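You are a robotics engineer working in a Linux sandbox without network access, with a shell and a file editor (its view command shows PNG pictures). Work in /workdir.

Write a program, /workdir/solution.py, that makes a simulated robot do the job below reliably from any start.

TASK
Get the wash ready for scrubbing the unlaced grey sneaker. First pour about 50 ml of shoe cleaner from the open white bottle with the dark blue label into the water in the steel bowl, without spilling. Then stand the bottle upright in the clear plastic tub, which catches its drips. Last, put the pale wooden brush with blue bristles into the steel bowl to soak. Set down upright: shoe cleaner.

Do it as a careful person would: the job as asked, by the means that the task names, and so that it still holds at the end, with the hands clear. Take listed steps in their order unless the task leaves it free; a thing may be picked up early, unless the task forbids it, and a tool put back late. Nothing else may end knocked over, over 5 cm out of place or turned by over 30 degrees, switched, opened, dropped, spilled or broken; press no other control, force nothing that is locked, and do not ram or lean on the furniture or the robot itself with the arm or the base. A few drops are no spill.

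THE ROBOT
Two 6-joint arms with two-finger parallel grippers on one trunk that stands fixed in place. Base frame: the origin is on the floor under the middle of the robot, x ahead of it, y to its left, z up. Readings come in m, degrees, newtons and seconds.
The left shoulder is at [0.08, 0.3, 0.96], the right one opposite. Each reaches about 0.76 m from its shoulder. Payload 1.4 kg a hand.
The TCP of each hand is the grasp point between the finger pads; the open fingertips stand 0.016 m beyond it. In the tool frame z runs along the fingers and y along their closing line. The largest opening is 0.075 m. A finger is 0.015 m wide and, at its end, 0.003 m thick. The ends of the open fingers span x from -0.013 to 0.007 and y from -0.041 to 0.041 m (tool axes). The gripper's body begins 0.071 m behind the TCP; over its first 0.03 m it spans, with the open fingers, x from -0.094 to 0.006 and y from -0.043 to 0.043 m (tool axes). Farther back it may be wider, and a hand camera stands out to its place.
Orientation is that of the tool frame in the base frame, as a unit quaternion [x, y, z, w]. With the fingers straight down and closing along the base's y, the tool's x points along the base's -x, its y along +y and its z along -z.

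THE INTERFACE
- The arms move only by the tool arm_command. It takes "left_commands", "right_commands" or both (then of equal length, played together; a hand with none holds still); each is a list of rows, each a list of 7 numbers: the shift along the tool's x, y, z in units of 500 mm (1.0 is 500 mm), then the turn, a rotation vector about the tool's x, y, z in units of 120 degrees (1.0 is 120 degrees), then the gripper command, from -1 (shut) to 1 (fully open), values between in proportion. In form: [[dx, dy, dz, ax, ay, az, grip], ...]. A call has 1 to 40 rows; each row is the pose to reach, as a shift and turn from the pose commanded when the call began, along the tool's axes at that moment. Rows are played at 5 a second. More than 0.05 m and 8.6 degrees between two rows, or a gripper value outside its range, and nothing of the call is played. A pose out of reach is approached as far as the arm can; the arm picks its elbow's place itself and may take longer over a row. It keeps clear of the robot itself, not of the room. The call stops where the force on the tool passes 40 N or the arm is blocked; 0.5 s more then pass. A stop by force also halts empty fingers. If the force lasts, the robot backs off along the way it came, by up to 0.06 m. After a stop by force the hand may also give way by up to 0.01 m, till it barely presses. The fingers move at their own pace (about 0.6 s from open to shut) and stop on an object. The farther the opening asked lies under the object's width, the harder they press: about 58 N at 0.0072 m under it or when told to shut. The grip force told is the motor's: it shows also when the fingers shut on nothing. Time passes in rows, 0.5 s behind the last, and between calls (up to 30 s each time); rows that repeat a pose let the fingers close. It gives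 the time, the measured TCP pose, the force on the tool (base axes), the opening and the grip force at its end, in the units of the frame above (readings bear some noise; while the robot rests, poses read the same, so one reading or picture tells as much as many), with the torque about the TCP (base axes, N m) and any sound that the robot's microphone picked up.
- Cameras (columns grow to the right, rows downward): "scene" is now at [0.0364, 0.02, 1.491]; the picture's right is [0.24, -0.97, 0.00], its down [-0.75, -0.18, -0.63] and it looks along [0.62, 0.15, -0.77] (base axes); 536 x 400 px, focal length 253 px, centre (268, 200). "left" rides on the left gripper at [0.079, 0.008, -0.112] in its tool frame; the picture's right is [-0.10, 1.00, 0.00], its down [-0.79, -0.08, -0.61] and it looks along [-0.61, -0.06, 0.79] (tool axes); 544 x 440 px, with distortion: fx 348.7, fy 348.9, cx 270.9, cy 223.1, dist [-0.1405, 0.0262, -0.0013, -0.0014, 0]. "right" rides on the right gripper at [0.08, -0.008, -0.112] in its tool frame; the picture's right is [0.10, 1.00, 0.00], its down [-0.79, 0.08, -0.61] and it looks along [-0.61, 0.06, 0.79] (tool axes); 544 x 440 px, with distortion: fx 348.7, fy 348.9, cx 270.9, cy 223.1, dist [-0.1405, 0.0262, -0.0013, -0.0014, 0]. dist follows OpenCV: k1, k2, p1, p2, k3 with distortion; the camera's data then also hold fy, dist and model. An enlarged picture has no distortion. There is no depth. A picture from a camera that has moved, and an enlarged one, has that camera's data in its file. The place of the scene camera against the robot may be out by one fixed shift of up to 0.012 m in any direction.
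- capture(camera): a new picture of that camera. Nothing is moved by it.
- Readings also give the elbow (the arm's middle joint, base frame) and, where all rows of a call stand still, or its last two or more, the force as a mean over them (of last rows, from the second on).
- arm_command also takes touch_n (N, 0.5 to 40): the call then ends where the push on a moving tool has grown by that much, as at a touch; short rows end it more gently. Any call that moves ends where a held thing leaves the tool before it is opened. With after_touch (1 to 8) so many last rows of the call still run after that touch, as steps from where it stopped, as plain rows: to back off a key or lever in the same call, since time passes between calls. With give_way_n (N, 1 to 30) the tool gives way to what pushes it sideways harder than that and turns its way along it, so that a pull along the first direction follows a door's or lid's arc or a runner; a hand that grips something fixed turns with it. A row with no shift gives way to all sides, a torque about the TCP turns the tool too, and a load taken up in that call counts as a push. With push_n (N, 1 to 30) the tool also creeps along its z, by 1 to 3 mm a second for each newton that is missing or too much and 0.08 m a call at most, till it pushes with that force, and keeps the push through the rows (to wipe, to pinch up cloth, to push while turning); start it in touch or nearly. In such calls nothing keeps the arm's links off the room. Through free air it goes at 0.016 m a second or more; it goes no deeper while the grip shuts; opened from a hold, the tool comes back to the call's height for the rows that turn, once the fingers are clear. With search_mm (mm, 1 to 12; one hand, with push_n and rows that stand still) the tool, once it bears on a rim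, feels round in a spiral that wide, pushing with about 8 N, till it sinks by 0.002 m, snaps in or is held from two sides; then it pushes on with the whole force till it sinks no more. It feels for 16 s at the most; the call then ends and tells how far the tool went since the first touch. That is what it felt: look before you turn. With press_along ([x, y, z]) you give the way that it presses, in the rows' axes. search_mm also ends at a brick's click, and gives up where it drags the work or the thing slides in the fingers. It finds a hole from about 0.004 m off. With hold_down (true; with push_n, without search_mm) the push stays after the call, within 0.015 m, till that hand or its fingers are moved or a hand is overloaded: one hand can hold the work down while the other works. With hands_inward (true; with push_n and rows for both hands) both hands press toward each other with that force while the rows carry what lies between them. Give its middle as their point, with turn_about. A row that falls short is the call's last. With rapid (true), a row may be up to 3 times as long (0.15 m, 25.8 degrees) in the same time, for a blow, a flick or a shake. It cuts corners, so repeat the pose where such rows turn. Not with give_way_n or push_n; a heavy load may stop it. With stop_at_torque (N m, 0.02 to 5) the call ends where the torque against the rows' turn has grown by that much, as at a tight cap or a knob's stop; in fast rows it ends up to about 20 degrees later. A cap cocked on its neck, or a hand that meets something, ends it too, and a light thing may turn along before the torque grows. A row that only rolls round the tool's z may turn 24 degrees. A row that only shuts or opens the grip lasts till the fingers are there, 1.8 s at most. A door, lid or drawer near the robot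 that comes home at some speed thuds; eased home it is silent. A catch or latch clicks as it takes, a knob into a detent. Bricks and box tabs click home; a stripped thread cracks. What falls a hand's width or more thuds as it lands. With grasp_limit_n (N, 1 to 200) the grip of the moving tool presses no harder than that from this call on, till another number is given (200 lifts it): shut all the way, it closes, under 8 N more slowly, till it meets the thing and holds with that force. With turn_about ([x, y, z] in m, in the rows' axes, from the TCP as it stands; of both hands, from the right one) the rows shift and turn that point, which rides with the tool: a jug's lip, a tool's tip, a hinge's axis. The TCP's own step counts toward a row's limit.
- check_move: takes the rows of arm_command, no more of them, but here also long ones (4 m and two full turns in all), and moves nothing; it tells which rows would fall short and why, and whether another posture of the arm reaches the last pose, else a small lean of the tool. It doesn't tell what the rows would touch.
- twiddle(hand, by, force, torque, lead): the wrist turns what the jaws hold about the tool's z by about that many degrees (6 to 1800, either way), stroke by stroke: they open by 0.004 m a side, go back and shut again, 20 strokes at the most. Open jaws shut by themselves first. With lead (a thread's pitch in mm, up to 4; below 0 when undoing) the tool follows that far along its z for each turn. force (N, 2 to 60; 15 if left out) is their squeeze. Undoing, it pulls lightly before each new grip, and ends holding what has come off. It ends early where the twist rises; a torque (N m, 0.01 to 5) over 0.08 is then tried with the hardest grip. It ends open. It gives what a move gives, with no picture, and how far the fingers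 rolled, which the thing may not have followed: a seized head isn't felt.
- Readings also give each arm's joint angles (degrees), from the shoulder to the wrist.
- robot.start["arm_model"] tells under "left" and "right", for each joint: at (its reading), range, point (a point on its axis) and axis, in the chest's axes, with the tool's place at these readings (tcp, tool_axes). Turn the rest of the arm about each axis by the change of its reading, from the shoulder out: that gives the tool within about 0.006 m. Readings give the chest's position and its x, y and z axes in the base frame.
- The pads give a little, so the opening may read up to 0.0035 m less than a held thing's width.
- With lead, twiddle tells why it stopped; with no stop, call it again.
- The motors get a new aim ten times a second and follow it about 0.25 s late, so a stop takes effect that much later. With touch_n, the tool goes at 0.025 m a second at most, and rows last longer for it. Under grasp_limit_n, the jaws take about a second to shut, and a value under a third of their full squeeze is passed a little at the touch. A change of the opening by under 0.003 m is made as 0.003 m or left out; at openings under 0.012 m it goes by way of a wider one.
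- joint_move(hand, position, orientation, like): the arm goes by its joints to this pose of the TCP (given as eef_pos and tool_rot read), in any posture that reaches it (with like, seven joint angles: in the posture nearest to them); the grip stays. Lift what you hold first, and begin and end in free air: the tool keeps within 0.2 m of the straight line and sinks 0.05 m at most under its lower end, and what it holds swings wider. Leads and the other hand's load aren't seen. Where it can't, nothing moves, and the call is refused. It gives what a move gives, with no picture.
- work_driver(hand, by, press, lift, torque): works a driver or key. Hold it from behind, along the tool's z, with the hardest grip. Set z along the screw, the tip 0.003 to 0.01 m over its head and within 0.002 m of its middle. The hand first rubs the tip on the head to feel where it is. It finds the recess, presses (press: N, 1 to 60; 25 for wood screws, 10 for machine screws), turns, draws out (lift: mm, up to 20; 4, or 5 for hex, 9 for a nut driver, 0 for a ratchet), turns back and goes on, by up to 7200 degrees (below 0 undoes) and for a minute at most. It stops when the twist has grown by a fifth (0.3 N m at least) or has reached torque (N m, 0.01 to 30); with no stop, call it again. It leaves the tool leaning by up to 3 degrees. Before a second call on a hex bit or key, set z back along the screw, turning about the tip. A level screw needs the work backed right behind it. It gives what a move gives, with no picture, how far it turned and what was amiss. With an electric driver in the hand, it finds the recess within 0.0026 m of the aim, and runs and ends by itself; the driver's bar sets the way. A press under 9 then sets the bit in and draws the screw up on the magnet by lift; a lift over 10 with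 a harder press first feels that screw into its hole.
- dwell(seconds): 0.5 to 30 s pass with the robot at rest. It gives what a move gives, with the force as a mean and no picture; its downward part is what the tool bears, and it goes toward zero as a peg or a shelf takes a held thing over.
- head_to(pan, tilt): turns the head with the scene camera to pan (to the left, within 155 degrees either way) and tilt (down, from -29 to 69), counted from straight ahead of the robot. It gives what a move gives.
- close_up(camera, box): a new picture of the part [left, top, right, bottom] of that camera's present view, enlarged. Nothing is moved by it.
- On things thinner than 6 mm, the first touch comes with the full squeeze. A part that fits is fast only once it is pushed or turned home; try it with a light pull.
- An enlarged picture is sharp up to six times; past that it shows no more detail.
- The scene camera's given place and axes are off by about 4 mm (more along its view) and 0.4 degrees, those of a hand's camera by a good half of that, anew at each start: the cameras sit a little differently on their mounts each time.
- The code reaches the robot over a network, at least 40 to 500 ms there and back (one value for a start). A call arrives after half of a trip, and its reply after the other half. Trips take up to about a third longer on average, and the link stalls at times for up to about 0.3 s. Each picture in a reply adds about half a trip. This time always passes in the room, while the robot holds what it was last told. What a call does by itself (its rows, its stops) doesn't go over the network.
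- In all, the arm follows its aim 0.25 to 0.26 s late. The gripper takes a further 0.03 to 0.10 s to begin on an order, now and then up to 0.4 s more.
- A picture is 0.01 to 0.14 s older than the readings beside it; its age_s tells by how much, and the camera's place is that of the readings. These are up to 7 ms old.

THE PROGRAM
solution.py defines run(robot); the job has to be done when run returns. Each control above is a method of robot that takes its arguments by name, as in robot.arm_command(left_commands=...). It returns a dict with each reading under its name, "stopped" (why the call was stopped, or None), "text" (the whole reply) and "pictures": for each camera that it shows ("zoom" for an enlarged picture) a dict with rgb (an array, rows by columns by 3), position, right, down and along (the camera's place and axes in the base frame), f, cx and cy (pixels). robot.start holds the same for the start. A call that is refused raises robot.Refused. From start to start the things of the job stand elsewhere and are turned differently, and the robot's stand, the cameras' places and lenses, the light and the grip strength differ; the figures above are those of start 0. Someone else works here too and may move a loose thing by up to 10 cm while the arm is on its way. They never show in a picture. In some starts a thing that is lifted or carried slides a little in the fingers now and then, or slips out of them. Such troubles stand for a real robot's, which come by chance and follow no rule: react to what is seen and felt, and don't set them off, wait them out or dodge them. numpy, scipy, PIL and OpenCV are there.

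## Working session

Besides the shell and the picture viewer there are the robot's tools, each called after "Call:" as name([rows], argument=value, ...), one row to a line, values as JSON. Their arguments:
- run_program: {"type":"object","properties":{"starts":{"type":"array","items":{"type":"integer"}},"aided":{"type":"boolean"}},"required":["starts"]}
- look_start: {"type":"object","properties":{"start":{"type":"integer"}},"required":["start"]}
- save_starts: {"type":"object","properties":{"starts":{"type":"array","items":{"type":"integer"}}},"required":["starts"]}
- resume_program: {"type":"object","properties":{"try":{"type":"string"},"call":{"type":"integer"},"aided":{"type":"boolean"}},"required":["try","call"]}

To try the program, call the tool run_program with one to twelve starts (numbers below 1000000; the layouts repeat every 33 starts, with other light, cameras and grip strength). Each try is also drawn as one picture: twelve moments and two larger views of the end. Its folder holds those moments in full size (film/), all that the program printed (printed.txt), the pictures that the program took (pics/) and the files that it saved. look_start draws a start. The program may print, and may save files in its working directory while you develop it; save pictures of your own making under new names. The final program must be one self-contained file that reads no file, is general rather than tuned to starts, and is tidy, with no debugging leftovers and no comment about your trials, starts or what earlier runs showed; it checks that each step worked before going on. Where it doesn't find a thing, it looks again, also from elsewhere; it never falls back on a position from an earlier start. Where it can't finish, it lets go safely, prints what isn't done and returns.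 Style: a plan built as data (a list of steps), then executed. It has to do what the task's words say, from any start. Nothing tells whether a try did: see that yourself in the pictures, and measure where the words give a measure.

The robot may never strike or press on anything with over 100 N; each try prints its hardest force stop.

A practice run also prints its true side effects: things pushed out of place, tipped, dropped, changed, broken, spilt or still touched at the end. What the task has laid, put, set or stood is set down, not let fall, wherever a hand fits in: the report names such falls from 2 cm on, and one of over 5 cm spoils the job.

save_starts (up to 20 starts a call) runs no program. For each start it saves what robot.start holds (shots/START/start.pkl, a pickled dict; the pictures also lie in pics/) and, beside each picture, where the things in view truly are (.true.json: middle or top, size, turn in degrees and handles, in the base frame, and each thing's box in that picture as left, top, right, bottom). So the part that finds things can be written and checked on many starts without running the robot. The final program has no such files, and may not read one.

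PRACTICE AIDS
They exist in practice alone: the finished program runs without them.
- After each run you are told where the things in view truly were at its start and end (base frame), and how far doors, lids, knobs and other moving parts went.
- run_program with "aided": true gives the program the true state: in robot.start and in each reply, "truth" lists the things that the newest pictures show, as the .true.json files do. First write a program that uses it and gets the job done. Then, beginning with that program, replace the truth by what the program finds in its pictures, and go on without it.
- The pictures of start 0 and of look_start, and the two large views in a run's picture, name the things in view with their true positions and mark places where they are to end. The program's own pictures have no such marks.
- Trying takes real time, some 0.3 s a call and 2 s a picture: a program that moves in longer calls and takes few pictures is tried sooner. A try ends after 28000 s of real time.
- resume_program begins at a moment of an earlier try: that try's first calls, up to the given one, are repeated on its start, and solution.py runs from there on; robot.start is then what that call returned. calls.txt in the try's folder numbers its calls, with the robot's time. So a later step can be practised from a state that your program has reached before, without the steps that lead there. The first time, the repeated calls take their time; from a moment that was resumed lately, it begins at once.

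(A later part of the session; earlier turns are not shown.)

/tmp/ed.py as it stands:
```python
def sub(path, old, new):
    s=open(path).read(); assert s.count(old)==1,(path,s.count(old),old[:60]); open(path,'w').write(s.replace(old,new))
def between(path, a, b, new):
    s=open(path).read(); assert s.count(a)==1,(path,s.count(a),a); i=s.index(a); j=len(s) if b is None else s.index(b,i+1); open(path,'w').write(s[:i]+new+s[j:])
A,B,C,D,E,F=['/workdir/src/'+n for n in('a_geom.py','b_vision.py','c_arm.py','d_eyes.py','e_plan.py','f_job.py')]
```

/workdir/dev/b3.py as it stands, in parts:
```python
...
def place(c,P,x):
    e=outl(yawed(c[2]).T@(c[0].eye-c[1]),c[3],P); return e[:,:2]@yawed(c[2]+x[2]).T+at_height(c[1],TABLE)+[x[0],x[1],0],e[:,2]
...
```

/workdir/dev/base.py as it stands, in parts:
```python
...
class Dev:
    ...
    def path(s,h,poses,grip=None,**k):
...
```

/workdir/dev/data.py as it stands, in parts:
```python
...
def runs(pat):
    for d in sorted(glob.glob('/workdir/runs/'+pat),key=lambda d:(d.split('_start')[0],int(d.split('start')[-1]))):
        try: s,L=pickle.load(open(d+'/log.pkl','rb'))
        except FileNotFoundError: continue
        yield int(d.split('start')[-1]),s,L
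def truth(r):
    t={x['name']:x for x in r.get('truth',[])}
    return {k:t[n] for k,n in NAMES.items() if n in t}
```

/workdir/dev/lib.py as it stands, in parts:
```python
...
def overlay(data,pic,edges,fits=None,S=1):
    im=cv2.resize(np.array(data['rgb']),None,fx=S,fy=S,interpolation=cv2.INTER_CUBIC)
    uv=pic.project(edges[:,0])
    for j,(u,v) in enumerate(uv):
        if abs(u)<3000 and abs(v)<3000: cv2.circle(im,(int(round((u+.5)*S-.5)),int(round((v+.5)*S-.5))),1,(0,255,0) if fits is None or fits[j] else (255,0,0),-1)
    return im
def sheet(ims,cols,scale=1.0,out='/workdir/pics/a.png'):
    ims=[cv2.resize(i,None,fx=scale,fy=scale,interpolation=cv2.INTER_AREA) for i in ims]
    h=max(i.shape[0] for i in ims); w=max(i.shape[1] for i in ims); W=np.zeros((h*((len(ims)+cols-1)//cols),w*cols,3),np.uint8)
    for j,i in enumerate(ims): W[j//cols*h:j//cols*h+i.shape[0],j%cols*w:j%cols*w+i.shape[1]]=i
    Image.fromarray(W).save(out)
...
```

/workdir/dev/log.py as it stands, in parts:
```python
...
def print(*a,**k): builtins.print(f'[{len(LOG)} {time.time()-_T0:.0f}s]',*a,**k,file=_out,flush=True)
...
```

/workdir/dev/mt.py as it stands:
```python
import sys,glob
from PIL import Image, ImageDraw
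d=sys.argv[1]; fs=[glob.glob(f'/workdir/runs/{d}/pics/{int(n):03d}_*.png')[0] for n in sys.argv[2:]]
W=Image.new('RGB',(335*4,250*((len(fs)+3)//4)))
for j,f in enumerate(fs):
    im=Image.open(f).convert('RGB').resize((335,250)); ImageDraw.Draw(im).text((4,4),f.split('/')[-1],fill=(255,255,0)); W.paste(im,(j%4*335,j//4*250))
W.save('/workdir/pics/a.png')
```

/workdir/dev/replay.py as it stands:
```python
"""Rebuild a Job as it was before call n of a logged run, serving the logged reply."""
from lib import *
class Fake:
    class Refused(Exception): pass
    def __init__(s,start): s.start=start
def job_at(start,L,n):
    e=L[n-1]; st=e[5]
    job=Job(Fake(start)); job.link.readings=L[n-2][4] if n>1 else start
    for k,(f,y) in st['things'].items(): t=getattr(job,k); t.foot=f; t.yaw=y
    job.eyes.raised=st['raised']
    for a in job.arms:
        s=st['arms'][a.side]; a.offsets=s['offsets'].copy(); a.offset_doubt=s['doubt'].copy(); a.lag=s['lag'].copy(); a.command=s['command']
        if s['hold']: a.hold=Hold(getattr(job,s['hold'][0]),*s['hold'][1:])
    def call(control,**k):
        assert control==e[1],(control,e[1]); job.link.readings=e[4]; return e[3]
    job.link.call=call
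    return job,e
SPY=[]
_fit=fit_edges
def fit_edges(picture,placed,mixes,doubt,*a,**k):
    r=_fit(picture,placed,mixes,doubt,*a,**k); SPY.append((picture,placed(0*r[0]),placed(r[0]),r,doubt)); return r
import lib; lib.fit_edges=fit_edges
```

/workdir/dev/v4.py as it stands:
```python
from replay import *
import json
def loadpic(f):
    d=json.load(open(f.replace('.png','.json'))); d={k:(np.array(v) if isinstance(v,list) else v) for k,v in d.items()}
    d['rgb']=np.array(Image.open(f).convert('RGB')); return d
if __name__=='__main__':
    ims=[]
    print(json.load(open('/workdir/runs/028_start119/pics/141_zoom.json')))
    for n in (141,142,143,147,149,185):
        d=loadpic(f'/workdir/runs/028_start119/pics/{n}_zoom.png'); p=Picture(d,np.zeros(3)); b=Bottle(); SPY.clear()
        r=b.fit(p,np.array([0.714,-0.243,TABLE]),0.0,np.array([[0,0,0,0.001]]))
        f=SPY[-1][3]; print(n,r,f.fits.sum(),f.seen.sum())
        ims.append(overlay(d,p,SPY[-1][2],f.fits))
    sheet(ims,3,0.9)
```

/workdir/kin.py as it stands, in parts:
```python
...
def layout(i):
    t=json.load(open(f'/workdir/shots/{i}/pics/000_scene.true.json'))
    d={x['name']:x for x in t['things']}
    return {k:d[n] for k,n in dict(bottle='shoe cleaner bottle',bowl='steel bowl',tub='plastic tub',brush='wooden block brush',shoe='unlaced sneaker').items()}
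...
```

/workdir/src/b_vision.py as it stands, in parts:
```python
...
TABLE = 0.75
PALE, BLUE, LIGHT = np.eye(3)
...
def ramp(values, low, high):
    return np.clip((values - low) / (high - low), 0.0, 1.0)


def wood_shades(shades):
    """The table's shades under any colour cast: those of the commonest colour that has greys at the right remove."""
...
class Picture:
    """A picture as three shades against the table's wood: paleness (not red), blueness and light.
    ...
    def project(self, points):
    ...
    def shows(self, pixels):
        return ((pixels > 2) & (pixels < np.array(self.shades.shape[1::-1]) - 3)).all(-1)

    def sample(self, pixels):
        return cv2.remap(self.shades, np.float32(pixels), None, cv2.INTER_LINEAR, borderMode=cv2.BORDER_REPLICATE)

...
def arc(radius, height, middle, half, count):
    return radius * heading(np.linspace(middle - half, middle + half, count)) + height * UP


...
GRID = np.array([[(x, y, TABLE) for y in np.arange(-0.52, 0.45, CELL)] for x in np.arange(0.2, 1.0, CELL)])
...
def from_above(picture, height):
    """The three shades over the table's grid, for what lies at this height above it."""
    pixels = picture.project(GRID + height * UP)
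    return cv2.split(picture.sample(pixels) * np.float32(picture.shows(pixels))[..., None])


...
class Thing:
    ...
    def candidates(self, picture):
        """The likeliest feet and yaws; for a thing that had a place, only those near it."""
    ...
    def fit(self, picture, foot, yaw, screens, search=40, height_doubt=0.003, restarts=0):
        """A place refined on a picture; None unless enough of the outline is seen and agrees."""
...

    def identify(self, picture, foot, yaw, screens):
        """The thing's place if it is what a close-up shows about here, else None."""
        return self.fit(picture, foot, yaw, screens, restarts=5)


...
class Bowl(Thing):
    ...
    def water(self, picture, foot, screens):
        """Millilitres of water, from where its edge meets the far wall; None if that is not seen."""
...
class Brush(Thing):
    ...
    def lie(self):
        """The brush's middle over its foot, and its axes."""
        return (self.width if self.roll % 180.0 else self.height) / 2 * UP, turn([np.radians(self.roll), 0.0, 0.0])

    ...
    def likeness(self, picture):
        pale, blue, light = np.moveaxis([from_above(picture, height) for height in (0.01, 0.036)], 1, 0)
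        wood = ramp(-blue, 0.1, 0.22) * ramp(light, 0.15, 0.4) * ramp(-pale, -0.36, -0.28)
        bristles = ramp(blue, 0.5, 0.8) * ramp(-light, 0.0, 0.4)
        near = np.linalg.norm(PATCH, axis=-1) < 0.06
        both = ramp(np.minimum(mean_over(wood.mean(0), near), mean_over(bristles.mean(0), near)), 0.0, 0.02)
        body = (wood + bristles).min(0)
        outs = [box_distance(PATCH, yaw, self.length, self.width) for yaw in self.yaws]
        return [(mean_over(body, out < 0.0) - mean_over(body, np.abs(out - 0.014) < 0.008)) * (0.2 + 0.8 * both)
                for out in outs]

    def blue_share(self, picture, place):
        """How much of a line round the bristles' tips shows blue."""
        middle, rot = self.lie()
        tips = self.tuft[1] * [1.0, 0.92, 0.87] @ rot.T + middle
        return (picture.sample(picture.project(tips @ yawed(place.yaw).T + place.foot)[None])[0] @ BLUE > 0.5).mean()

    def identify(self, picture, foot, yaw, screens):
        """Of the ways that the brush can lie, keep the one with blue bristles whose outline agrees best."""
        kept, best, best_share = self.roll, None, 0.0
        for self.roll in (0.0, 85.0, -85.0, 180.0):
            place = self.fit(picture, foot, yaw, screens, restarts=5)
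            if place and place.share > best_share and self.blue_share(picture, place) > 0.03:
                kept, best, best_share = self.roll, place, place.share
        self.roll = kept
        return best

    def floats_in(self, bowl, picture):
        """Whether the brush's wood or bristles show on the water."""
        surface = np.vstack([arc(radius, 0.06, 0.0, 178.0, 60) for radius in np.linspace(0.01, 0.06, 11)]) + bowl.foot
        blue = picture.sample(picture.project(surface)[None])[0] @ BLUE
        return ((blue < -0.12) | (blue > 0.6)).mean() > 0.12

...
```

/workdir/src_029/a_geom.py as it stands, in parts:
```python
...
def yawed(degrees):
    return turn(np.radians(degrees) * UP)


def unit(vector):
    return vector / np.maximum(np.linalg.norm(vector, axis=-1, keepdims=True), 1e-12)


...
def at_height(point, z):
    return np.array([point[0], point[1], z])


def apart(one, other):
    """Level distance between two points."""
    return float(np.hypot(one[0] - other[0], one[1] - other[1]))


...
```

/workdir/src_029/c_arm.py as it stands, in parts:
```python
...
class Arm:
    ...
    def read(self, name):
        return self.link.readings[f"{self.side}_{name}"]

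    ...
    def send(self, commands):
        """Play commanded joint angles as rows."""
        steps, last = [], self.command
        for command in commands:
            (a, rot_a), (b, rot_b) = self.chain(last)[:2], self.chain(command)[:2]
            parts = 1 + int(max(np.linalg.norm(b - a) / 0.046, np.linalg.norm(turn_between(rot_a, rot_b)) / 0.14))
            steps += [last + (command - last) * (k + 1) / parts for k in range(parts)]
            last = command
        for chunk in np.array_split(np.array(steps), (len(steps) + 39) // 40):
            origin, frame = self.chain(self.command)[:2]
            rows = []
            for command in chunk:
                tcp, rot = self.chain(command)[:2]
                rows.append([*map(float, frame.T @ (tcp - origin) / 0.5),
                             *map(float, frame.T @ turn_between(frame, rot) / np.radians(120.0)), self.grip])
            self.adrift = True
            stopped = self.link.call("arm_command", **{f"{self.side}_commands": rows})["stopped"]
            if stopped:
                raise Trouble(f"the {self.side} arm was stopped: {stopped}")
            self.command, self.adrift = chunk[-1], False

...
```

View /workdir/pics/a.png

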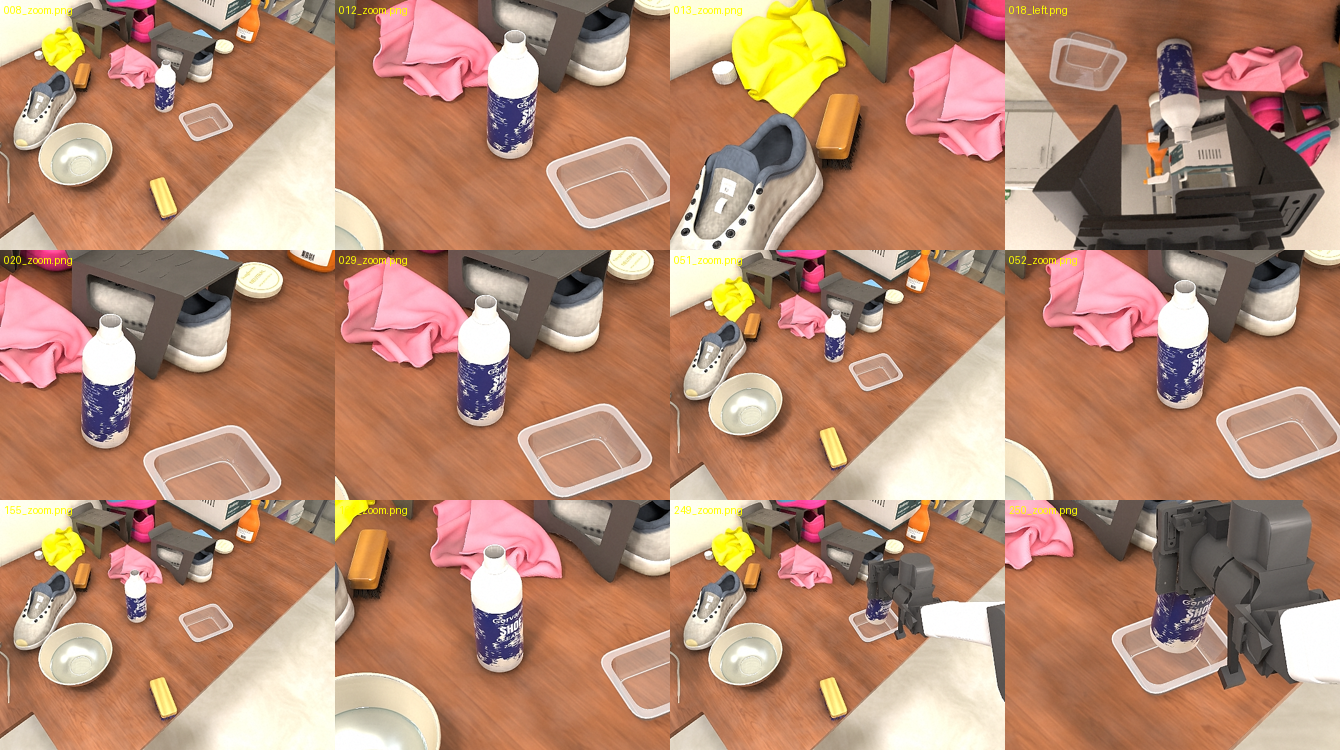

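```bash
cd /workdir/dev; cat > c5.py <<'EOF'
from v4 import *
import glob; sys.path.insert(0,'/workdir'); import kin
def regrade(d,light,cast=0.0):
    w=wood_shades(sh(d['rgb'])); g=np.exp(light-w[2]+np.array([cast,0,-0.65*cast]))
    return dict(d,rgb=np.clip((np.float32(d['rgb'])+8)*g-8,0,255).round())
def sh(rgb):
    r,g,b=cv2.split(np.log(cv2.GaussianBlur(np.float32(rgb),(0,0),0.8)+8)); return cv2.merge([g-r,b-g,g])
def firsts():
    for d in sorted(glob.glob('/workdir/runs/03[017]_*')+glob.glob('/workdir/runs/028_*')):
        n=int(d.split('start')[-1]); yield d,n,kin.layout(n%33)
def centre(p,h):
    s=np.array(p.shades.shape[1::-1])/2; ray=np.r_[(s-p.centre)/p.focal,1]@p.axes
    return at_height(p.eye+ray*(TABLE+h-p.eye[2])/ray[2],TABLE)
if __name__=='__main__':
  for d,n,T in firsts():
    if n not in (1011,1020,231,219,200,1031): continue
    D=loadpic(d+'/pics/006_zoom.png'); p=Picture(D,np.zeros(3)); w=wood_shades(sh(D['rgb']))
    at=lambda q: np.median(p.sample(p.project(np.array(q)+np.random.default_rng(0).uniform(-.008,.008,(1,30,3))*[1,1,0]))[0],0).round(2)
    c=np.array(T['brush']['centre']); s=np.array(T['shoe']['centre'])
    print(n,w.round(2),'brush',at(at_height(c,TABLE+0.044)),'horse',at(at_height(s+[0.177,-0.083,0],TABLE+0.042)),'cloth',at(at_height(s+[0.33,0.02,0],TABLE+0.03)))
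    if n==219:
      for L in (4.2,4.9,5.0,5.1,5.2):
        p=Picture(regrade(D,L),np.zeros(3)); print('   ',L,'brush',at(at_height(c,TABLE+0.044)),'horse',at(at_height(s+[0.177,-0.083,0],TABLE+0.042)),'cloth',at(at_height(s+[0.33,0.02,0],TABLE+0.03)))
EOF
python c5.py
```

```text
200 [-0.39 -0.25  4.42] brush [ 0.14 -0.28  0.62] horse [ 0.02 -0.37  0.24] cloth [ 0.33 -2.53  0.75]
219 [-0.46 -0.37  4.61] brush [ 0.22 -0.25  0.71] horse [ 0.02 -0.41  0.23] cloth [ 0.38 -2.49  0.86]
    4.2 brush [ 0.21 -0.25  0.71] horse [ 0.02 -0.41  0.23] cloth [ 0.38 -2.38  0.86]
    4.9 brush [ 0.46 -0.21  0.67] horse [ 0.02 -0.41  0.23] cloth [ 0.46 -2.38  0.67]
    5.0 brush [ 0.46 -0.11  0.57] horse [ 0.12 -0.41  0.23] cloth [ 0.46 -2.29  0.57]
    5.1 brush [ 0.44 -0.01  0.48] horse [ 0.2  -0.41  0.23] cloth [ 0.44 -2.18  0.48]
    5.2 brush [0.37 0.1  0.38] horse [ 0.23 -0.4   0.24] cloth [ 0.37 -2.09  0.38]
231 [-0.61 -0.42  4.53] brush [ 0.23 -0.29  0.67] horse [ 0.02 -0.4   0.23] cloth [ 0.45 -2.56  0.88]
1011 [-0.43 -0.33  4.8 ] brush [ 0.35 -0.24  0.68] horse [ 0.02 -0.42  0.23] cloth [ 0.39 -2.77  0.72]
1020 [-0.42 -0.27  4.67] brush [ 0.17 -0.3   0.61] horse [ 0.02 -0.41  0.2 ] cloth [ 0.37 -2.21  0.82]
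1031 [-0.46 -0.35  4.45] brush [ 0.16 -0.28  0.68] horse [ 0.01 -0.4   0.21] cloth [ 0.34 -2.76  0.88]
231 [-0.61 -0.42  4.53] brush [ 0.23 -0.29  0.67] horse [ 0.02 -0.4   0.23] cloth [ 0.45 -2.56  0.88]
```

```bash
cd /workdir; grep -l "roll" dev/*.py | tr '\n' ' '; ls /tmp/*.pkl; python - <<'EOF'
exec(open('/tmp/ed.py').read())
sub(B,"wood = ramp(-blue, 0.1, 0.22) * ramp(light, 0.15, 0.4) * ramp(-pale, -0.36, -0.28)","wood = ramp(-blue, 0.08, 0.2) * ramp(blue, -0.9, -0.6) * ramp(light, 0.15, 0.4)")
sub(B,"        pale, blue, light = np.moveaxis([from_above(picture, height) for height in (0.01, 0.036)], 1, 0)","        _, blue, light = np.moveaxis([from_above(picture, height) for height in (0.01, 0.036)], 1, 0)")
between(B,"    def blue_share(","    def identify(self, picture, foot, yaw, screens):\n        \"\"\"Of the ways",'''    def colours_agree(self, picture, place):
        """Whether a line round the block shows yellowish wood, and one round the bristles' tips shows blue."""
        middle, rot = self.lie()
        lines = np.stack([self.block[0] * [0.95, 0.9, 0.7], self.tuft[1] * [1.0, 0.92, 0.87]]) @ rot.T + middle
        block, tips = picture.sample(picture.project(lines @ yawed(place.yaw).T + place.foot)) @ BLUE
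        return (block < -0.08).mean() > 0.15 and (tips > 0.5).mean() > 0.03

''')
sub(B,"self.blue_share(picture, place) > 0.03:","self.colours_agree(picture, place):")
sub(B,"keep the one with blue bristles whose outline agrees best","keep the one with the right colours whose outline agrees best")
EOF
cd dev; cat > c6.py <<'EOF'
from c5 import *
import collections
K=dict(bottle=Bottle,bowl=Bowl,tub=Tub,brush=Brush); R=collections.defaultdict(list)
for j,(d,n,T) in enumerate(firsts()):
    if j%2!=int(sys.argv[1]) or (j//2)%2: continue
    D=loadpic(d+'/pics/006_zoom.png')
    for L,c in ((4.15,0),(4.5,0.25),(4.5,-0.25),(4.85,0),(4.95,0),(4.75,0.2)):
        p=Picture(regrade(D,L,c),np.zeros(3))
        for k,C in K.items():
            r=[apart(f,T[k]['centre'])<0.04 for f,y in C().candidates(p)]
            R[L,c,k].append(r.index(True) if any(r) else 9)
for k,v in R.items(): print(k,''.join(map(str,v)))
EOF
(python c6.py 0 > /tmp/a.txt & python c6.py 1 > /tmp/b.txt; wait); paste /tmp/a.txt <(awk '{print $NF}' /tmp/b.txt)
```

```text
dev/b1.py dev/b2.py dev/b3.py dev/b4.py dev/b5.py dev/drop.py dev/e4.py dev/log.py dev/p1.py dev/p2.py dev/w3.py dev/w4.py /tmp/bottles.pkl
(4.15, 0, 'bottle') 000000000000	000000000000
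(4.15, 0, 'bowl') 000000000000	000000000000
(4.15, 0, 'tub') 000000000000	000000000000
(4.15, 0, 'brush') 000000000000	000000000000
(4.5, 0.25, 'bottle') 000000000000	000000000000
(4.5, 0.25, 'bowl') 000000000000	000000000000
(4.5, 0.25, 'tub') 000000000000	000000000000
(4.5, 0.25, 'brush') 000000000000	000000000000
(4.5, -0.25, 'bottle') 000000000000	000000000000
(4.5, -0.25, 'bowl') 000000000000	000000000000
(4.5, -0.25, 'tub') 000000000000	000000000000
(4.5, -0.25, 'brush') 000000000000	000000000000
(4.85, 0, 'bottle') 000000000000	000000000000
(4.85, 0, 'bowl') 000000000000	000000000000
(4.85, 0, 'tub') 000000000000	000000000000
(4.85, 0, 'brush') 000000000000	000000000000
(4.95, 0, 'bottle') 000000000000	000000000000
(4.95, 0, 'bowl') 000000000000	000000000000
(4.95, 0, 'tub') 000000000000	000000000000
(4.95, 0, 'brush') 000000000000	000000000000
(4.75, 0.2, 'bottle') 000000000000	000000000000
(4.75, 0.2, 'bowl') 000000000000	000000000000
(4.75, 0.2, 'tub') 000000000000	000000000000
(4.75, 0.2, 'brush') 000000000000	000000000000
```

```bash
cd /workdir/dev; cat b5.py | head -30; cat drop.py | head -30; ls ../runs | cut -d_ -f1 | uniq -c | tr '\n' ' '
```

```text
from replay import *
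ims=[]
for pat,n,roll in(('020_start0',54,85),('020_start0',56,85),('020_start0',154,180),('020_start0',156,180),('020_start16',139,180),('020_start16',149,180),('020_start0',168,None),('020_start0',173,None)):
    _,s,L=next(runs(pat)); job,e=job_at(s,L,n); arm=job.left; T=truth(e[3])['brush']
    for r in([roll] if roll else[85,-85]):
        job,e=job_at(s,L,n); job.brush.roll=r; SPY.clear(); ok=job.eyes.sight(job.left,job.brush)
        pic,e0,e1,(x,known,seen,fits),doubt=SPY[-1]; k=len(job.brush.edges(pic.eye,job.brush.foot,yawed(job.brush.yaw),job.eyes.screens(job.brush,job.left))[0])
        print(pat,n,r,ok,fits[-k:].sum(),seen[-k:].sum(),(job.brush.foot-T['centre'])*1e3)
        if ok or roll: ims.append(overlay(e[3]['pictures']['left'],pic,e1,fits)[:300,100:450])
sheet(ims,4,0.9)

_rng=np.random.default_rng()
def _drop(self,lift,roll):
    arm=self.carrier(self.brush)
    room=cv2.distanceTransform(cv2.medianBlur(np.uint8(self.eyes.bare),3),cv2.DIST_L2,5)*CELL
    pl=free_places(self.eyes.bare,self.brush,self.others())
    pl=[p for p in pl if apart(p,self.left.base)<0.56]
    place=max(pl,key=lambda p: room[tuple(np.round((p-GRID[0,0])[:2]/CELL).astype(int))])
    now=arm.pose; self.carry(arm,(at_height(place,TABLE+0.036+lift),now[1]))
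    tcp,rot=arm.pose; ax=arm.held_pose(arm.joints)[1][:,0]
    for k in (1,-1,0.7,-0.7,0.4,0):
        goal=(tcp,turn(np.radians(roll*k)*ax)@rot)
        if arm.path_through([arm.pose,goal],arm.joints) and arm.clearance([arm.solve(*goal,arm.joints)],self.others(),arm.hold)>0.01: break
    arm.move(goal); print('drop roll',roll*k)
    arm.set_opening(WIDEST); self.leave(arm); self.steady(); self.look_round()
    print('after drop',self.brush.roll,self.brush.foot,self.brush.yaw,TRUTH.get('brush'))
_plan=Job.plan
def _p(self):
    p=_plan(self); out=p[:3]
    for lift,roll in ((0.05,35),(0.09,50),(0.07,-45)):
        out+=p[-3:-1]+[Step('drop',_drop,(self,lift,roll),2)]
    return out+p[-3:]
Job.plan=_p
_lr=Job.look_round
def _look(self):
    self.poured=50; _lr(self)
Job.look_round=_look
      1 003       1 004       1 005       1 006       1 007       1 008       3 009      12 010       1 011       3 012      12 013       1 014       3 015       1 016       2 017       3 018       8 019       4 020      12 021       1 022       1 023       1 024      12 025       1 026       1 027      12 028       2 029      12 030      12 031      10 037 
```

```bash
cd /workdir/dev; cat > c7.py <<'EOF'
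from c5 import *
import collections
K=dict(bottle=Bottle,bowl=Bowl,tub=Tub,brush=Brush); R=collections.defaultdict(list); NO=np.array([[0,0,0,0.001]])
G=((None,0),(4.15,0),(4.5,0.25),(4.5,-0.25),(4.92,0))
if sys.argv[1]=='0':
  for j,(d,n,T) in enumerate(firsts()):
    if j%5 or n in(1011,231): continue
    got={}
    for f in sorted(glob.glob(d+'/pics/*_zoom.png'))[:8]:
        D=loadpic(f)
        if D['f']<800: continue
        p=Picture(D,np.zeros(3))
        for k,C in K.items():
            if apart(centre(p,C.height/2),T[k]['centre'])<0.035: got[k]=D
    for k,D in got.items():
        for L,c in G:
            p=Picture(D if L is None else regrade(D,L,c),np.zeros(3)); foot=centre(p,K[k].height/2); SPY.clear()
            r=K[k]().identify(p,foot,round(T[k]['yaw'],-1),NO); R[k,L,c].append(r.share if r else 0)
            if L in(None,4.92):
              for k2 in K:
                if k2!=k: r=K[k2]().identify(p,foot,30.0*j,NO); R['FALSE',k2,'on',k].append(r.share if r else 0)
  for k,v in R.items(): print(k,len(v),np.round([min(v),np.median(v),max(v)],2))
else:
  cases=[]
  for name,s,L in runs('020_*'):
    for i,e in enumerate(L):
        if e[1]!='close_up' or e[3]['pictures']['zoom']['f']<800: continue
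        T=truth(e[3]).get('brush'); D=e[3]['pictures']['zoom']; p=Picture(D,np.zeros(3))
        if T and T['centre'][2]<0.776 and apart(centre(p,0.022),T['centre'])<0.03 and T.get('tilt',0)>20 and all(apart(T['centre'],c[2])>0.005 for c in cases): cases.append((name,D,T['centre'],T.get('yaw',0),T.get('tilt')))
  cases.append((219,loadpic('/workdir/runs/030_start219/pics/185_zoom.png'),None,20,85))
  for name,D,c,yaw,tilt in cases:
    out=[]
    for L,cc in G:
        p=Picture(D if L is None else regrade(D,L,cc),np.zeros(3)); b=Brush(); SPY.clear()
        best=None
        for foot,y in list(b.candidates(p))[:1]: best=b.identify(p,foot,y,NO)
        if best:
            middle,rot=b.lie(); lines=np.stack([b.block[0]*[0.95,0.9,0.7],b.tuft[1]*[1.0,0.92,0.87]])@rot.T+middle
            bl,ti=p.sample(p.project(lines@yawed(best.yaw).T+best.foot))@BLUE
        out.append(best and f'{b.roll:.0f}/{best.share:.2f}/w{(bl<-0.08).mean():.2f}/b{(ti>0.5).mean():.2f}')
    print(name,tilt,*out)
EOF
(timeout 570 python c7.py 0 > /tmp/a.txt 2>&1 & timeout 570 python c7.py 1 > /tmp/b.txt 2>&1; wait); cat /tmp/a.txt /tmp/b.txt
```

```text
('bowl', None, 0) 9 [0.83 0.91 0.94]
('FALSE', 'bottle', 'on', 'bowl') 18 [0. 0. 0.]
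('FALSE', 'tub', 'on', 'bowl') 18 [0. 0. 0.]
('FALSE', 'brush', 'on', 'bowl') 18 [0. 0. 0.]
('bowl', 4.15, 0) 9 [0.8  0.9  0.96]
('bowl', 4.5, 0.25) 9 [0.83 0.88 0.94]
('bowl', 4.5, -0.25) 9 [0.83 0.9  0.98]
('bowl', 4.92, 0) 9 [0.86 0.92 0.96]
('bottle', None, 0) 9 [0.62 0.84 0.9 ]
('FALSE', 'bowl', 'on', 'bottle') 18 [0. 0. 0.]
('FALSE', 'tub', 'on', 'bottle') 18 [0. 0. 0.]
('FALSE', 'brush', 'on', 'bottle') 18 [0. 0. 0.]
('bottle', 4.15, 0) 9 [0.62 0.8  0.87]
('bottle', 4.5, 0.25) 9 [0.6  0.82 0.88]
('bottle', 4.5, -0.25) 9 [0.61 0.82 0.85]
('bottle', 4.92, 0) 9 [0.63 0.82 0.88]
('tub', None, 0) 9 [0.76 0.87 0.93]
('FALSE', 'bottle', 'on', 'tub') 18 [0. 0. 0.]
('FALSE', 'bowl', 'on', 'tub') 18 [0. 0. 0.]
('FALSE', 'brush', 'on', 'tub') 18 [0. 0. 0.]
('tub', 4.15, 0) 9 [0.76 0.86 0.95]
('tub', 4.5, 0.25) 9 [0.7  0.88 0.92]
('tub', 4.5, -0.25) 9 [0.74 0.86 0.94]
('tub', 4.92, 0) 9 [0.76 0.86 0.94]
('brush', None, 0) 9 [0.81 0.92 0.96]
('FALSE', 'bottle', 'on', 'brush') 18 [0. 0. 0.]
('FALSE', 'bowl', 'on', 'brush') 18 [0. 0. 0.]
('FALSE', 'tub', 'on', 'brush') 18 [0. 0. 0.]
('brush', 4.15, 0) 9 [0.85 0.9  0.99]
('brush', 4.5, 0.25) 9 [0.79 0.91 0.96]
('brush', 4.5, -0.25) 9 [0.85 0.91 0.96]
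('brush', 4.92, 0) 9 [0.86 0.91 0.96]
0 85 85/0.60/w0.81/b1.00 85/0.55/w0.80/b1.00 85/0.52/w0.80/b1.00 85/0.61/w0.81/b1.00 85/0.54/w0.81/b1.00
0 180 180/0.55/w0.26/b0.79 180/0.53/w0.26/b0.79 180/0.52/w0.26/b0.77 180/0.57/w0.26/b0.79 180/0.52/w0.26/b0.77
0 85 85/0.58/w1.00/b1.00 85/0.59/w1.00/b1.00 85/0.59/w1.00/b1.00 85/0.52/w1.00/b1.00 85/0.54/w1.00/b1.00
16 180 0/0.59/w0.54/b0.36 0/0.59/w0.54/b0.36 0/0.59/w0.54/b0.36 180/0.59/w0.54/b0.90 0/0.60/w0.54/b0.36
219 85 85/0.56/w1.00/b1.00 85/0.56/w1.00/b1.00 85/0.51/w1.00/b1.00 85/0.55/w1.00/b1.00 85/0.49/w1.00/b1.00
```

```bash
cd /workdir; python - <<'EOF'
exec(open('/tmp/ed.py').read())
between(B,"    def colours_agree(","    def floats_in(",'''    def colour_shares(self, picture, place):
        """How much of a line round the block shows yellowish wood, and how much of one round the tips shows blue."""
        middle, rot = self.lie()
        lines = np.stack([self.block[0] * [0.95, 0.9, 0.7], self.tuft[1] * [1.0, 0.92, 0.87]]) @ rot.T + middle
        block, tips = picture.sample(picture.project(lines @ yawed(place.yaw).T + place.foot)) @ BLUE
        return (block < -0.08).mean(), (tips > 0.5).mean()

    def identify(self, picture, foot, yaw, screens):
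        """Of the ways that the brush can lie, keep the one whose outline and colours agree best."""
        kept, best, best_score = self.roll, None, 0.0
        for self.roll in (0.0, 85.0, -85.0, 180.0):
            place = self.fit(picture, foot, yaw, screens, restarts=5)
            wood, blue = self.colour_shares(picture, place) if place else (0.0, 0.0)
            score = place.share + 0.3 * (wood + blue) if wood > 0.15 and blue > 0.03 else 0.0
            if score > best_score:
                kept, best, best_score = self.roll, place, score
        self.roll = kept
        return best

''')
EOF
cd dev; cat > c8.py <<'EOF'
from c5 import *
NO=np.array([[0,0,0,0.001]]); out=[]
for j,(d,n,T) in enumerate(firsts()):
    if n==1011: continue
    for f in sorted(glob.glob(d+'/pics/*_zoom.png'))[:14]:
        D=loadpic(f)
        if D['f']<800: continue
        p=Picture(D,np.zeros(3)); foot=centre(p,0.022)
        if apart(foot,T['brush']['centre'])<0.03:
            b=Brush(); S=[]; cs=b.colour_shares
            def spy(p,pl): r=cs(p,pl); S.append((b.roll,pl.share+0.3*sum(r),*r)); return r
            b.colour_shares=spy; r=b.identify(p,foot,round(T['brush']['yaw'],-1),NO); SPY.clear()
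            out.append((b.roll if r else 999,S[0][1]-max([s[1] for s in S[1:]]+[0]),S[0][2],S[0][3])); break
out=np.array(out); print(len(out),set(out[:,0]),'margin',np.sort(out[:,1])[:5].round(2),'wood',np.sort(out[:,2])[:4].round(2),'blue',np.sort(out[:,3])[:6].round(2))
for n in (12,20,29,52,163):
    p=Picture(loadpic(f'/workdir/runs/037_start1011/pics/{n:03d}_zoom.png'),np.zeros(3)); print(n,[Brush().identify(p,centre(p,0.022),y,NO) for y in(0,45,90,135)])
EOF
(timeout 570 python c8.py > /tmp/a.txt 2>&1 & timeout 570 python c7.py 1 > /tmp/b.txt 2>&1; wait); cat /tmp/a.txt /tmp/b.txt
```

```text
45 {np.float64(0.0)} margin [0.21 0.22 0.26 0.27 0.3 ] wood [1. 1. 1. 1.] blue [0.04 0.11 0.11 0.13 0.13 0.13]
12 [None, None, None, None]
20 [None, None, None, None]
29 [None, None, None, None]
52 [None, None, None, None]
163 [None, None, None, None]
0 85 85/0.60/w0.81/b1.00 85/0.55/w0.80/b1.00 85/0.52/w0.80/b1.00 85/0.61/w0.81/b1.00 85/0.54/w0.81/b1.00
0 180 180/0.55/w0.26/b0.79 180/0.53/w0.26/b0.79 180/0.52/w0.26/b0.77 180/0.57/w0.26/b0.79 180/0.52/w0.26/b0.77
0 85 85/0.58/w1.00/b1.00 85/0.59/w1.00/b1.00 85/0.59/w1.00/b1.00 85/0.52/w1.00/b1.00 85/0.54/w1.00/b1.00
16 180 180/0.54/w0.54/b0.90 180/0.59/w0.54/b0.90 180/0.59/w0.54/b0.90 180/0.59/w0.54/b0.90 180/0.57/w0.54/b0.90
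219 85 85/0.56/w1.00/b1.00 85/0.56/w1.00/b1.00 85/0.51/w1.00/b1.00 85/0.55/w1.00/b1.00 85/0.49/w1.00/b1.00
```

```bash
cd /workdir/dev; cat > c9.py <<'EOF'
from c5 import *
NO=np.array([[0,0,0,0.001]]); out=[]; ims=[]
def tips(b,p,pl,k):
    middle,rot=b.lie(); l=b.tuft[1]*k@rot.T+middle
    return p.sample(p.project(l@yawed(pl.yaw).T+pl.foot)[None])[0]@BLUE
KS=([1,.92,.87],[1,.92,.6],[.97,.9,.4])
for j,(d,n,T) in enumerate(firsts()):
    if n==1011 or T['brush']['centre'][0]>0.43: continue
    for f in sorted(glob.glob(d+'/pics/*_zoom.png'))[:14]:
        D=loadpic(f)
        if D['f']<800: continue
        p=Picture(D,np.zeros(3)); foot=centre(p,0.022)
        if apart(foot,T['brush']['centre'])<0.03:
            b=Brush(); r=b.fit(p,foot,round(T['brush']['yaw'],-1),NO,restarts=5); SPY.clear()
            print(n,np.round(T['brush']['centre'][:2],2),T['brush']['yaw'],*[f'{(tips(b,p,r,k)>.5).mean():.2f}/{(tips(b,p,r,k)>.38).mean():.2f}' for k in KS])
            if (tips(b,p,r,KS[0])>.5).mean()<0.12: ims.append(cv2.resize(D['rgb'][120:280,190:350],None,fx=2,fy=2))
            break
for d,n in(('037_start1011',13),('031_start231',9),('031_start231',7)):
    p=Picture(loadpic(f'/workdir/runs/{d}/pics/{n:03d}_zoom.png'),np.zeros(3)); T=kin.layout(int(d.split('start')[1])%33); b=Brush()
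    r=b.fit(p,at_height(np.array(T['shoe']['centre'])+[0.177,-0.083,0],TABLE),0.0,NO,restarts=5); print('horse',r and (r.share,*[np.sort(tips(b,p,r,k))[-3:].round(2) for k in KS]))
sheet(ims,4)
EOF
python c9.py
```

```text
104 [ 0.41 -0.02] 172.0 0.11/0.11 0.14/0.14 0.03/0.07
107 [0.42 0.05] -74.0 0.37/0.40 0.39/0.39 0.37/0.37
201 [ 0.36 -0.02] -155.0 0.30/0.37 0.09/0.13 0.00/0.00
214 [ 0.35 -0.  ] 179.0 0.04/0.10 0.09/0.13 0.00/0.00
215 [ 0.42 -0.04] -75.0 0.37/0.40 0.39/0.39 0.37/0.37
219 [ 0.35 -0.02] 21.0 0.14/0.21 0.11/0.14 0.00/0.00
221 [0.41 0.  ] -130.0 0.40/0.47 0.41/0.44 0.34/0.36
222 [ 0.4  -0.02] 161.0 0.13/0.14 0.16/0.17 0.06/0.07
227 [0.41 0.02] -13.0 0.16/0.16 0.14/0.16 0.06/0.06
1031 [0.42 0.05] -74.0 0.37/0.40 0.39/0.40 0.37/0.37
1046 [0.41 0.  ] -130.0 0.39/0.44 0.41/0.41 0.36/0.36
1064 [0.42 0.05] -74.0 0.37/0.39 0.37/0.40 0.37/0.37
horse (np.float64(0.7125), array([0.17, 0.17, 0.2 ]), array([0.11, 0.14, 0.14]), array([0.03, 0.03, 0.04]))
horse (np.float64(0.675), array([0.18, 0.18, 0.21]), array([0.24, 0.26, 0.29]), array([0.1 , 0.12, 0.16]))
horse (np.float64(0.5875), array([0.2 , 0.22, 0.24]), array([0.26, 0.31, 0.31]), array([0.12, 0.12, 0.16]))
```

View /workdir/pics/a.png

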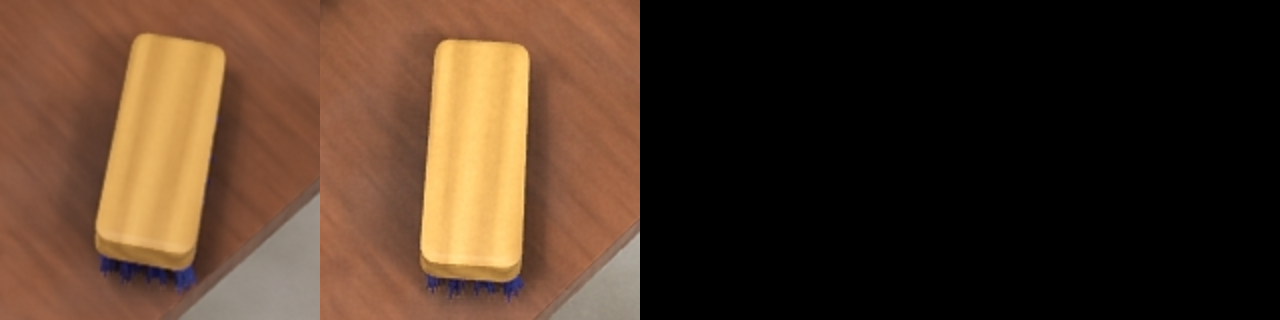

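```bash
cd /workdir; python - <<'EOF'
exec(open('/tmp/ed.py').read())
sub(B,"self.tuft[1] * [1.0, 0.92, 0.87]]","self.tuft[1] * [1.0, 0.92, 0.75]]")
sub(B,"(tips > 0.5).mean()","(tips > 0.4).mean()")
sub(B,'''        kept, best, best_score = self.roll, None, 0.0
''','''        kept, best, best_score = self.roll, None, 0.0
        overhead = unit(picture.eye - foot)[2] > 0.91    # so that the block may hide the bristles
''')
sub(B,"if wood > 0.15 and blue > 0.03 else 0.0","if wood > 0.15 and (blue > 0.03 or overhead) else 0.0")
EOF
cd dev; cat > c10.py <<'EOF'
from c5 import *
import collections
NO=np.array([[0,0,0,0.001]]); R=collections.defaultdict(list)
G=((None,0),(4.15,0),(4.5,0.25),(4.5,-0.25),(4.92,0),(5.0,0))
def share(p,w):
    surface=np.vstack([arc(r,0.06,0.0,178.0,60) for r in np.linspace(0.01,0.06,11)])+w.foot
    b=p.sample(p.project(surface)[None])[0]@BLUE; return ((b<-0.12)|(b>0.6)).mean()
for j,(d,n,T) in enumerate(firsts()):
    if n in(1011,231,126) or j%2: continue
    fs=sorted(glob.glob(d+'/pics/*_zoom.png')); pics={}
    for tag,part in(('empty',fs[:6]),('brush',fs[-4:])):
        for f in part:
            D=loadpic(f)
            if D['f']>800 and apart(centre(Picture(D,np.zeros(3)),0.0425),T['bowl']['centre'])<0.03: pics[tag]=D
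    wide=loadpic(d+'/pics/006_zoom.png'); ref={}
    for L,c in G:
        g=lambda D: Picture(D if L is None else regrade(D,L,c),np.zeros(3))
        for tag,D in pics.items():
            p=g(D); w=Bowl(); r=w.fit(p,centre(p,0.0425),0.0,NO,height_doubt=0.02)
            if not r: print('nofit',n,tag,L,c); continue
            w.foot=r.foot; R[tag,L,c].append(share(p,w))
            if tag=='empty':
                v=w.water(p,r.foot,NO); v=w.water(p,r.foot,NO); ref.setdefault('v',v); R['water',L,c].append(np.nan if v is None else v-ref['v'])
        p=g(wide); pale,blue,light=from_above(p,0.0); bare=(np.abs(pale)<0.13)&(np.abs(blue)<0.15)&(np.abs(light)<0.6)&p.shows(p.project(GRID))
        ref.setdefault('b',bare); R['bare lost',L,c].append((ref['b']&~bare).sum()/ref['b'].sum()); R['bare new',L,c].append((~ref['b']&bare).sum()/ref['b'].sum()); SPY.clear()
for k in sorted(R,key=lambda k:k[0]): v=np.array(R[k]); print(k,len(v),np.round([np.min(v),np.median(v),np.max(v)],2))
EOF
(timeout 570 python c10.py > /tmp/a.txt 2>&1 & timeout 570 python c7.py 1 > /tmp/b.txt 2>&1; python c8.py >> /tmp/b.txt; wait); cat /tmp/a.txt /tmp/b.txt
```

```text
('bare lost', None, 0) 22 [0. 0. 0.]
('bare lost', 4.15, 0) 22 [0. 0. 0.]
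('bare lost', 4.5, 0.25) 22 [0. 0. 0.]
('bare lost', 4.5, -0.25) 22 [0. 0. 0.]
('bare lost', 4.92, 0) 22 [0.   0.   0.01]
('bare lost', 5.0, 0) 22 [0.   0.   0.05]
('bare new', None, 0) 22 [0. 0. 0.]
('bare new', 4.15, 0) 22 [0. 0. 0.]
('bare new', 4.5, 0.25) 22 [0. 0. 0.]
('bare new', 4.5, -0.25) 22 [0. 0. 0.]
('bare new', 4.92, 0) 22 [0. 0. 0.]
('bare new', 5.0, 0) 22 [0. 0. 0.]
('brush', None, 0) 22 [0.21 0.23 0.54]
('brush', 4.15, 0) 22 [0.21 0.23 0.54]
('brush', 4.5, 0.25) 22 [0.21 0.23 0.54]
('brush', 4.5, -0.25) 22 [0.21 0.23 0.54]
('brush', 4.92, 0) 22 [0.21 0.22 0.53]
('brush', 5.0, 0) 22 [0.19 0.22 0.46]
('empty', None, 0) 22 [0. 0. 0.]
('empty', 4.15, 0) 22 [0. 0. 0.]
('empty', 4.5, 0.25) 22 [0. 0. 0.]
('empty', 4.5, -0.25) 22 [0. 0. 0.]
('empty', 4.92, 0) 22 [0. 0. 0.]
('empty', 5.0, 0) 22 [0. 0. 0.]
('water', None, 0) 22 [0. 0. 0.]
('water', 4.15, 0) 22 [-0.4   0.18  1.53]
('water', 4.5, 0.25) 22 [-2.28  0.09  1.86]
('water', 4.5, -0.25) 22 [-2.73 -0.39  0.92]
('water', 4.92, 0) 22 [-6.24 -1.07 17.14]
('water', 5.0, 0) 22 [nan nan nan]
0 85 85/0.60/w0.81/b1.00 85/0.55/w0.80/b1.00 85/0.52/w0.80/b1.00 85/0.61/w0.81/b1.00 85/0.54/w0.81/b1.00
0 180 180/0.55/w0.26/b0.79 180/0.53/w0.26/b0.79 180/0.52/w0.26/b0.77 180/0.57/w0.26/b0.79 180/0.52/w0.26/b0.77
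0 85 85/0.58/w1.00/b1.00 85/0.59/w1.00/b1.00 85/0.59/w1.00/b1.00 85/0.52/w1.00/b1.00 85/0.54/w1.00/b1.00
16 180 180/0.54/w0.54/b0.90 180/0.59/w0.54/b0.90 180/0.59/w0.54/b0.90 180/0.59/w0.54/b0.90 180/0.57/w0.54/b0.90
219 85 85/0.56/w1.00/b1.00 85/0.56/w1.00/b1.00 85/0.51/w1.00/b1.00 85/0.55/w1.00/b1.00 85/0.49/w1.00/b1.00
45 {np.float64(0.0)} margin [0.23 0.24 0.28 0.29 0.31] wood [1. 1. 1. 1.] blue [0.11 0.13 0.16 0.16 0.17 0.17]
12 [None, None, None, None]
20 [None, None, None, None]
29 [None, None, None, None]
52 [None, None, None, None]
163 [None, None, None, None]
```

```bash
cd /workdir/dev; cat > c11.py <<'EOF'
from c5 import *
NO=np.array([[0,0,0,0.001]]); ims=[]
w=Bowl()
for n in (90,92,95,97,100,102,105,107,110,112,115,117,120,122,124,127,129,131,134,136,138,140,143,145,147,206,209,211,213,215,218,220,222,224,227,229,231,233,236,238):
    D=loadpic(f'/workdir/runs/037_start1011/pics/{n:03d}_zoom.png'); p=Picture(D,np.zeros(3)); SPY.clear()
    r=w.fit(p,centre(p,0.06),0.0,NO,height_doubt=0.02); v=r and w.water(p,r.foot,NO)
    print(n,v and round(v,1),round(SPY[-1][3].fits.mean(),2),end=' | ')
    if n in(90,147,238): ims.append(overlay(D,p,SPY[-1][2],SPY[-1][3].fits))
sheet(ims,3,0.85)
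EOF
python c11.py
```

```text
90 454.8 0.65 | 92 455.2 0.6 | 95 454.9 0.66 | 97 455.0 0.55 | 100 455.2 0.53 | 102 456.0 0.48 | 105 455.8 0.51 | 107 455.4 0.58 | 110 455.4 0.61 | 112 455.2 0.66 | 115 455.3 0.6 | 117 455.3 0.69 | 120 455.5 0.69 | 122 482.1 0.65 | 124 464.2 0.7 | 127 464.4 0.65 | 129 494.0 0.63 | 131 477.7 0.63 | 134 477.9 0.6 | 136 508.2 0.61 | 138 492.3 0.62 | 140 491.7 0.61 | 143 518.4 0.63 | 145 501.9 0.59 | 147 501.9 0.59 | 206 499.9 0.62 | 209 501.5 0.51 | 211 501.5 0.48 | 213 501.0 0.5 | 215 501.3 0.47 | 218 501.3 0.48 | 220 501.1 0.45 | 222 501.3 0.49 | 224 501.3 0.46 | 227 501.4 0.46 | 229 501.5 0.49 | 231 501.3 0.5 | 233 501.5 0.51 | 236 501.7 0.45 | 238 502.5 0.53 | 
```

View /workdir/pics/a.png

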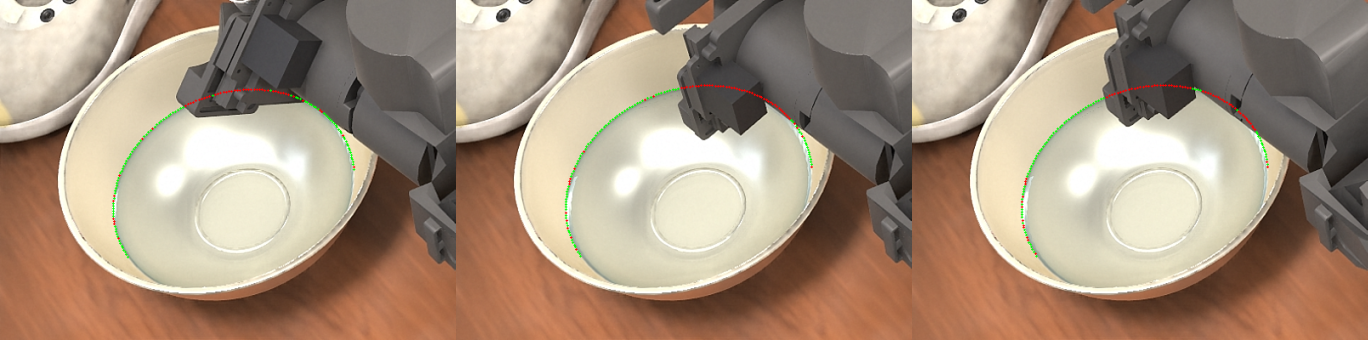

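```bash
cd /workdir; awk '{printf "%s %s %s; ", $1,$2,$4}' runs/037_start1011/calls.txt | sed 's/arm_command/A/g;s/close_up/z/g;s/capture/c/g' | tr ';' '\n' | sed -n '96,205p' | tr '\n' ';'; python dev/mt.py 037_start1011 78 86 147 155 180 196 204 244
```

```text
 96 194.3 z; 97 199.2 A; 98 199.4 z; 99 202.2 dwell; 100 202.4 z; 101 205.3 dwell; 102 205.5 z; 103 210.3 A; 104 210.5 z; 105 213.4 dwell; 106 213.6 z; 107 216.5 dwell; 108 216.7 z; 109 221.6 A; 110 221.8 z; 111 224.6 dwell; 112 224.8 z; 113 227.7 dwell; 114 227.9 z; 115 232.8 A; 116 233.0 z; 117 235.9 dwell; 118 236.1 z; 119 239.0 dwell; 120 239.2 z; 121 241.9 A; 122 242.9 joint_move; 123 245.0 A; 124 249.1 A; 125 257.7 A; 126 257.9 z; 127 258.3 z; 128 259.3 z; 129 259.8 z; 130 260.7 z; 131 265.6 A; 132 265.8 c; 133 270.7 A; 134 271.2 z; 135 271.5 z; 136 271.9 z; 137 278.7 A; 138 278.9 z; 139 279.8 z; 140 280.3 z; 141 280.6 z; 142 281.3 z; 143 287.9 A; 144 288.1 z; 145 289.0 z; 146 289.4 z; 147 290.4 z; 148 297.6 A; 149 297.8 z; 150 298.7 z; 151 299.2 z; 152 299.5 z; 153 300.3 z; 154 303.2 A; 155 303.4 c; 156 309.1 A; 157 309.2 c; 158 312.7 A; 159 316.8 A; 160 317.0 c; 161 317.9 z; 162 327.1 A; 163 327.5 z; 164 328.2 z; 165 328.6 z; 166 328.9 z; 167 329.5 z; 168 330.1 z; 169 330.4 z; 170 331.3 c; 171 332.2 z; 172 339.2 A; 173 339.4 z; 174 344.9 A; 175 345.2 z; 176 350.1 A; 177 350.3 z; 178 355.2 A; 179 355.4 z; 180 360.3 A; 181 360.5 z; 182 365.4 A; 183 365.6 z; 184 370.5 A; 185 370.8 z; 186 375.6 A; 187 375.8 z; 188 380.7 A; 189 381.0 z; 190 385.9 A; 191 386.1 z; 192 391.0 A; 193 391.2 z; 194 396.0 A; 195 396.3 z; 196 401.2 A; 197 401.4 z; 198 406.3 A; 199 406.5 z; 200 411.4 A; 201 411.6 z; 202 414.3 A; 203 419.0 A; 204 419.2 c; 205 420.1 z;
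```

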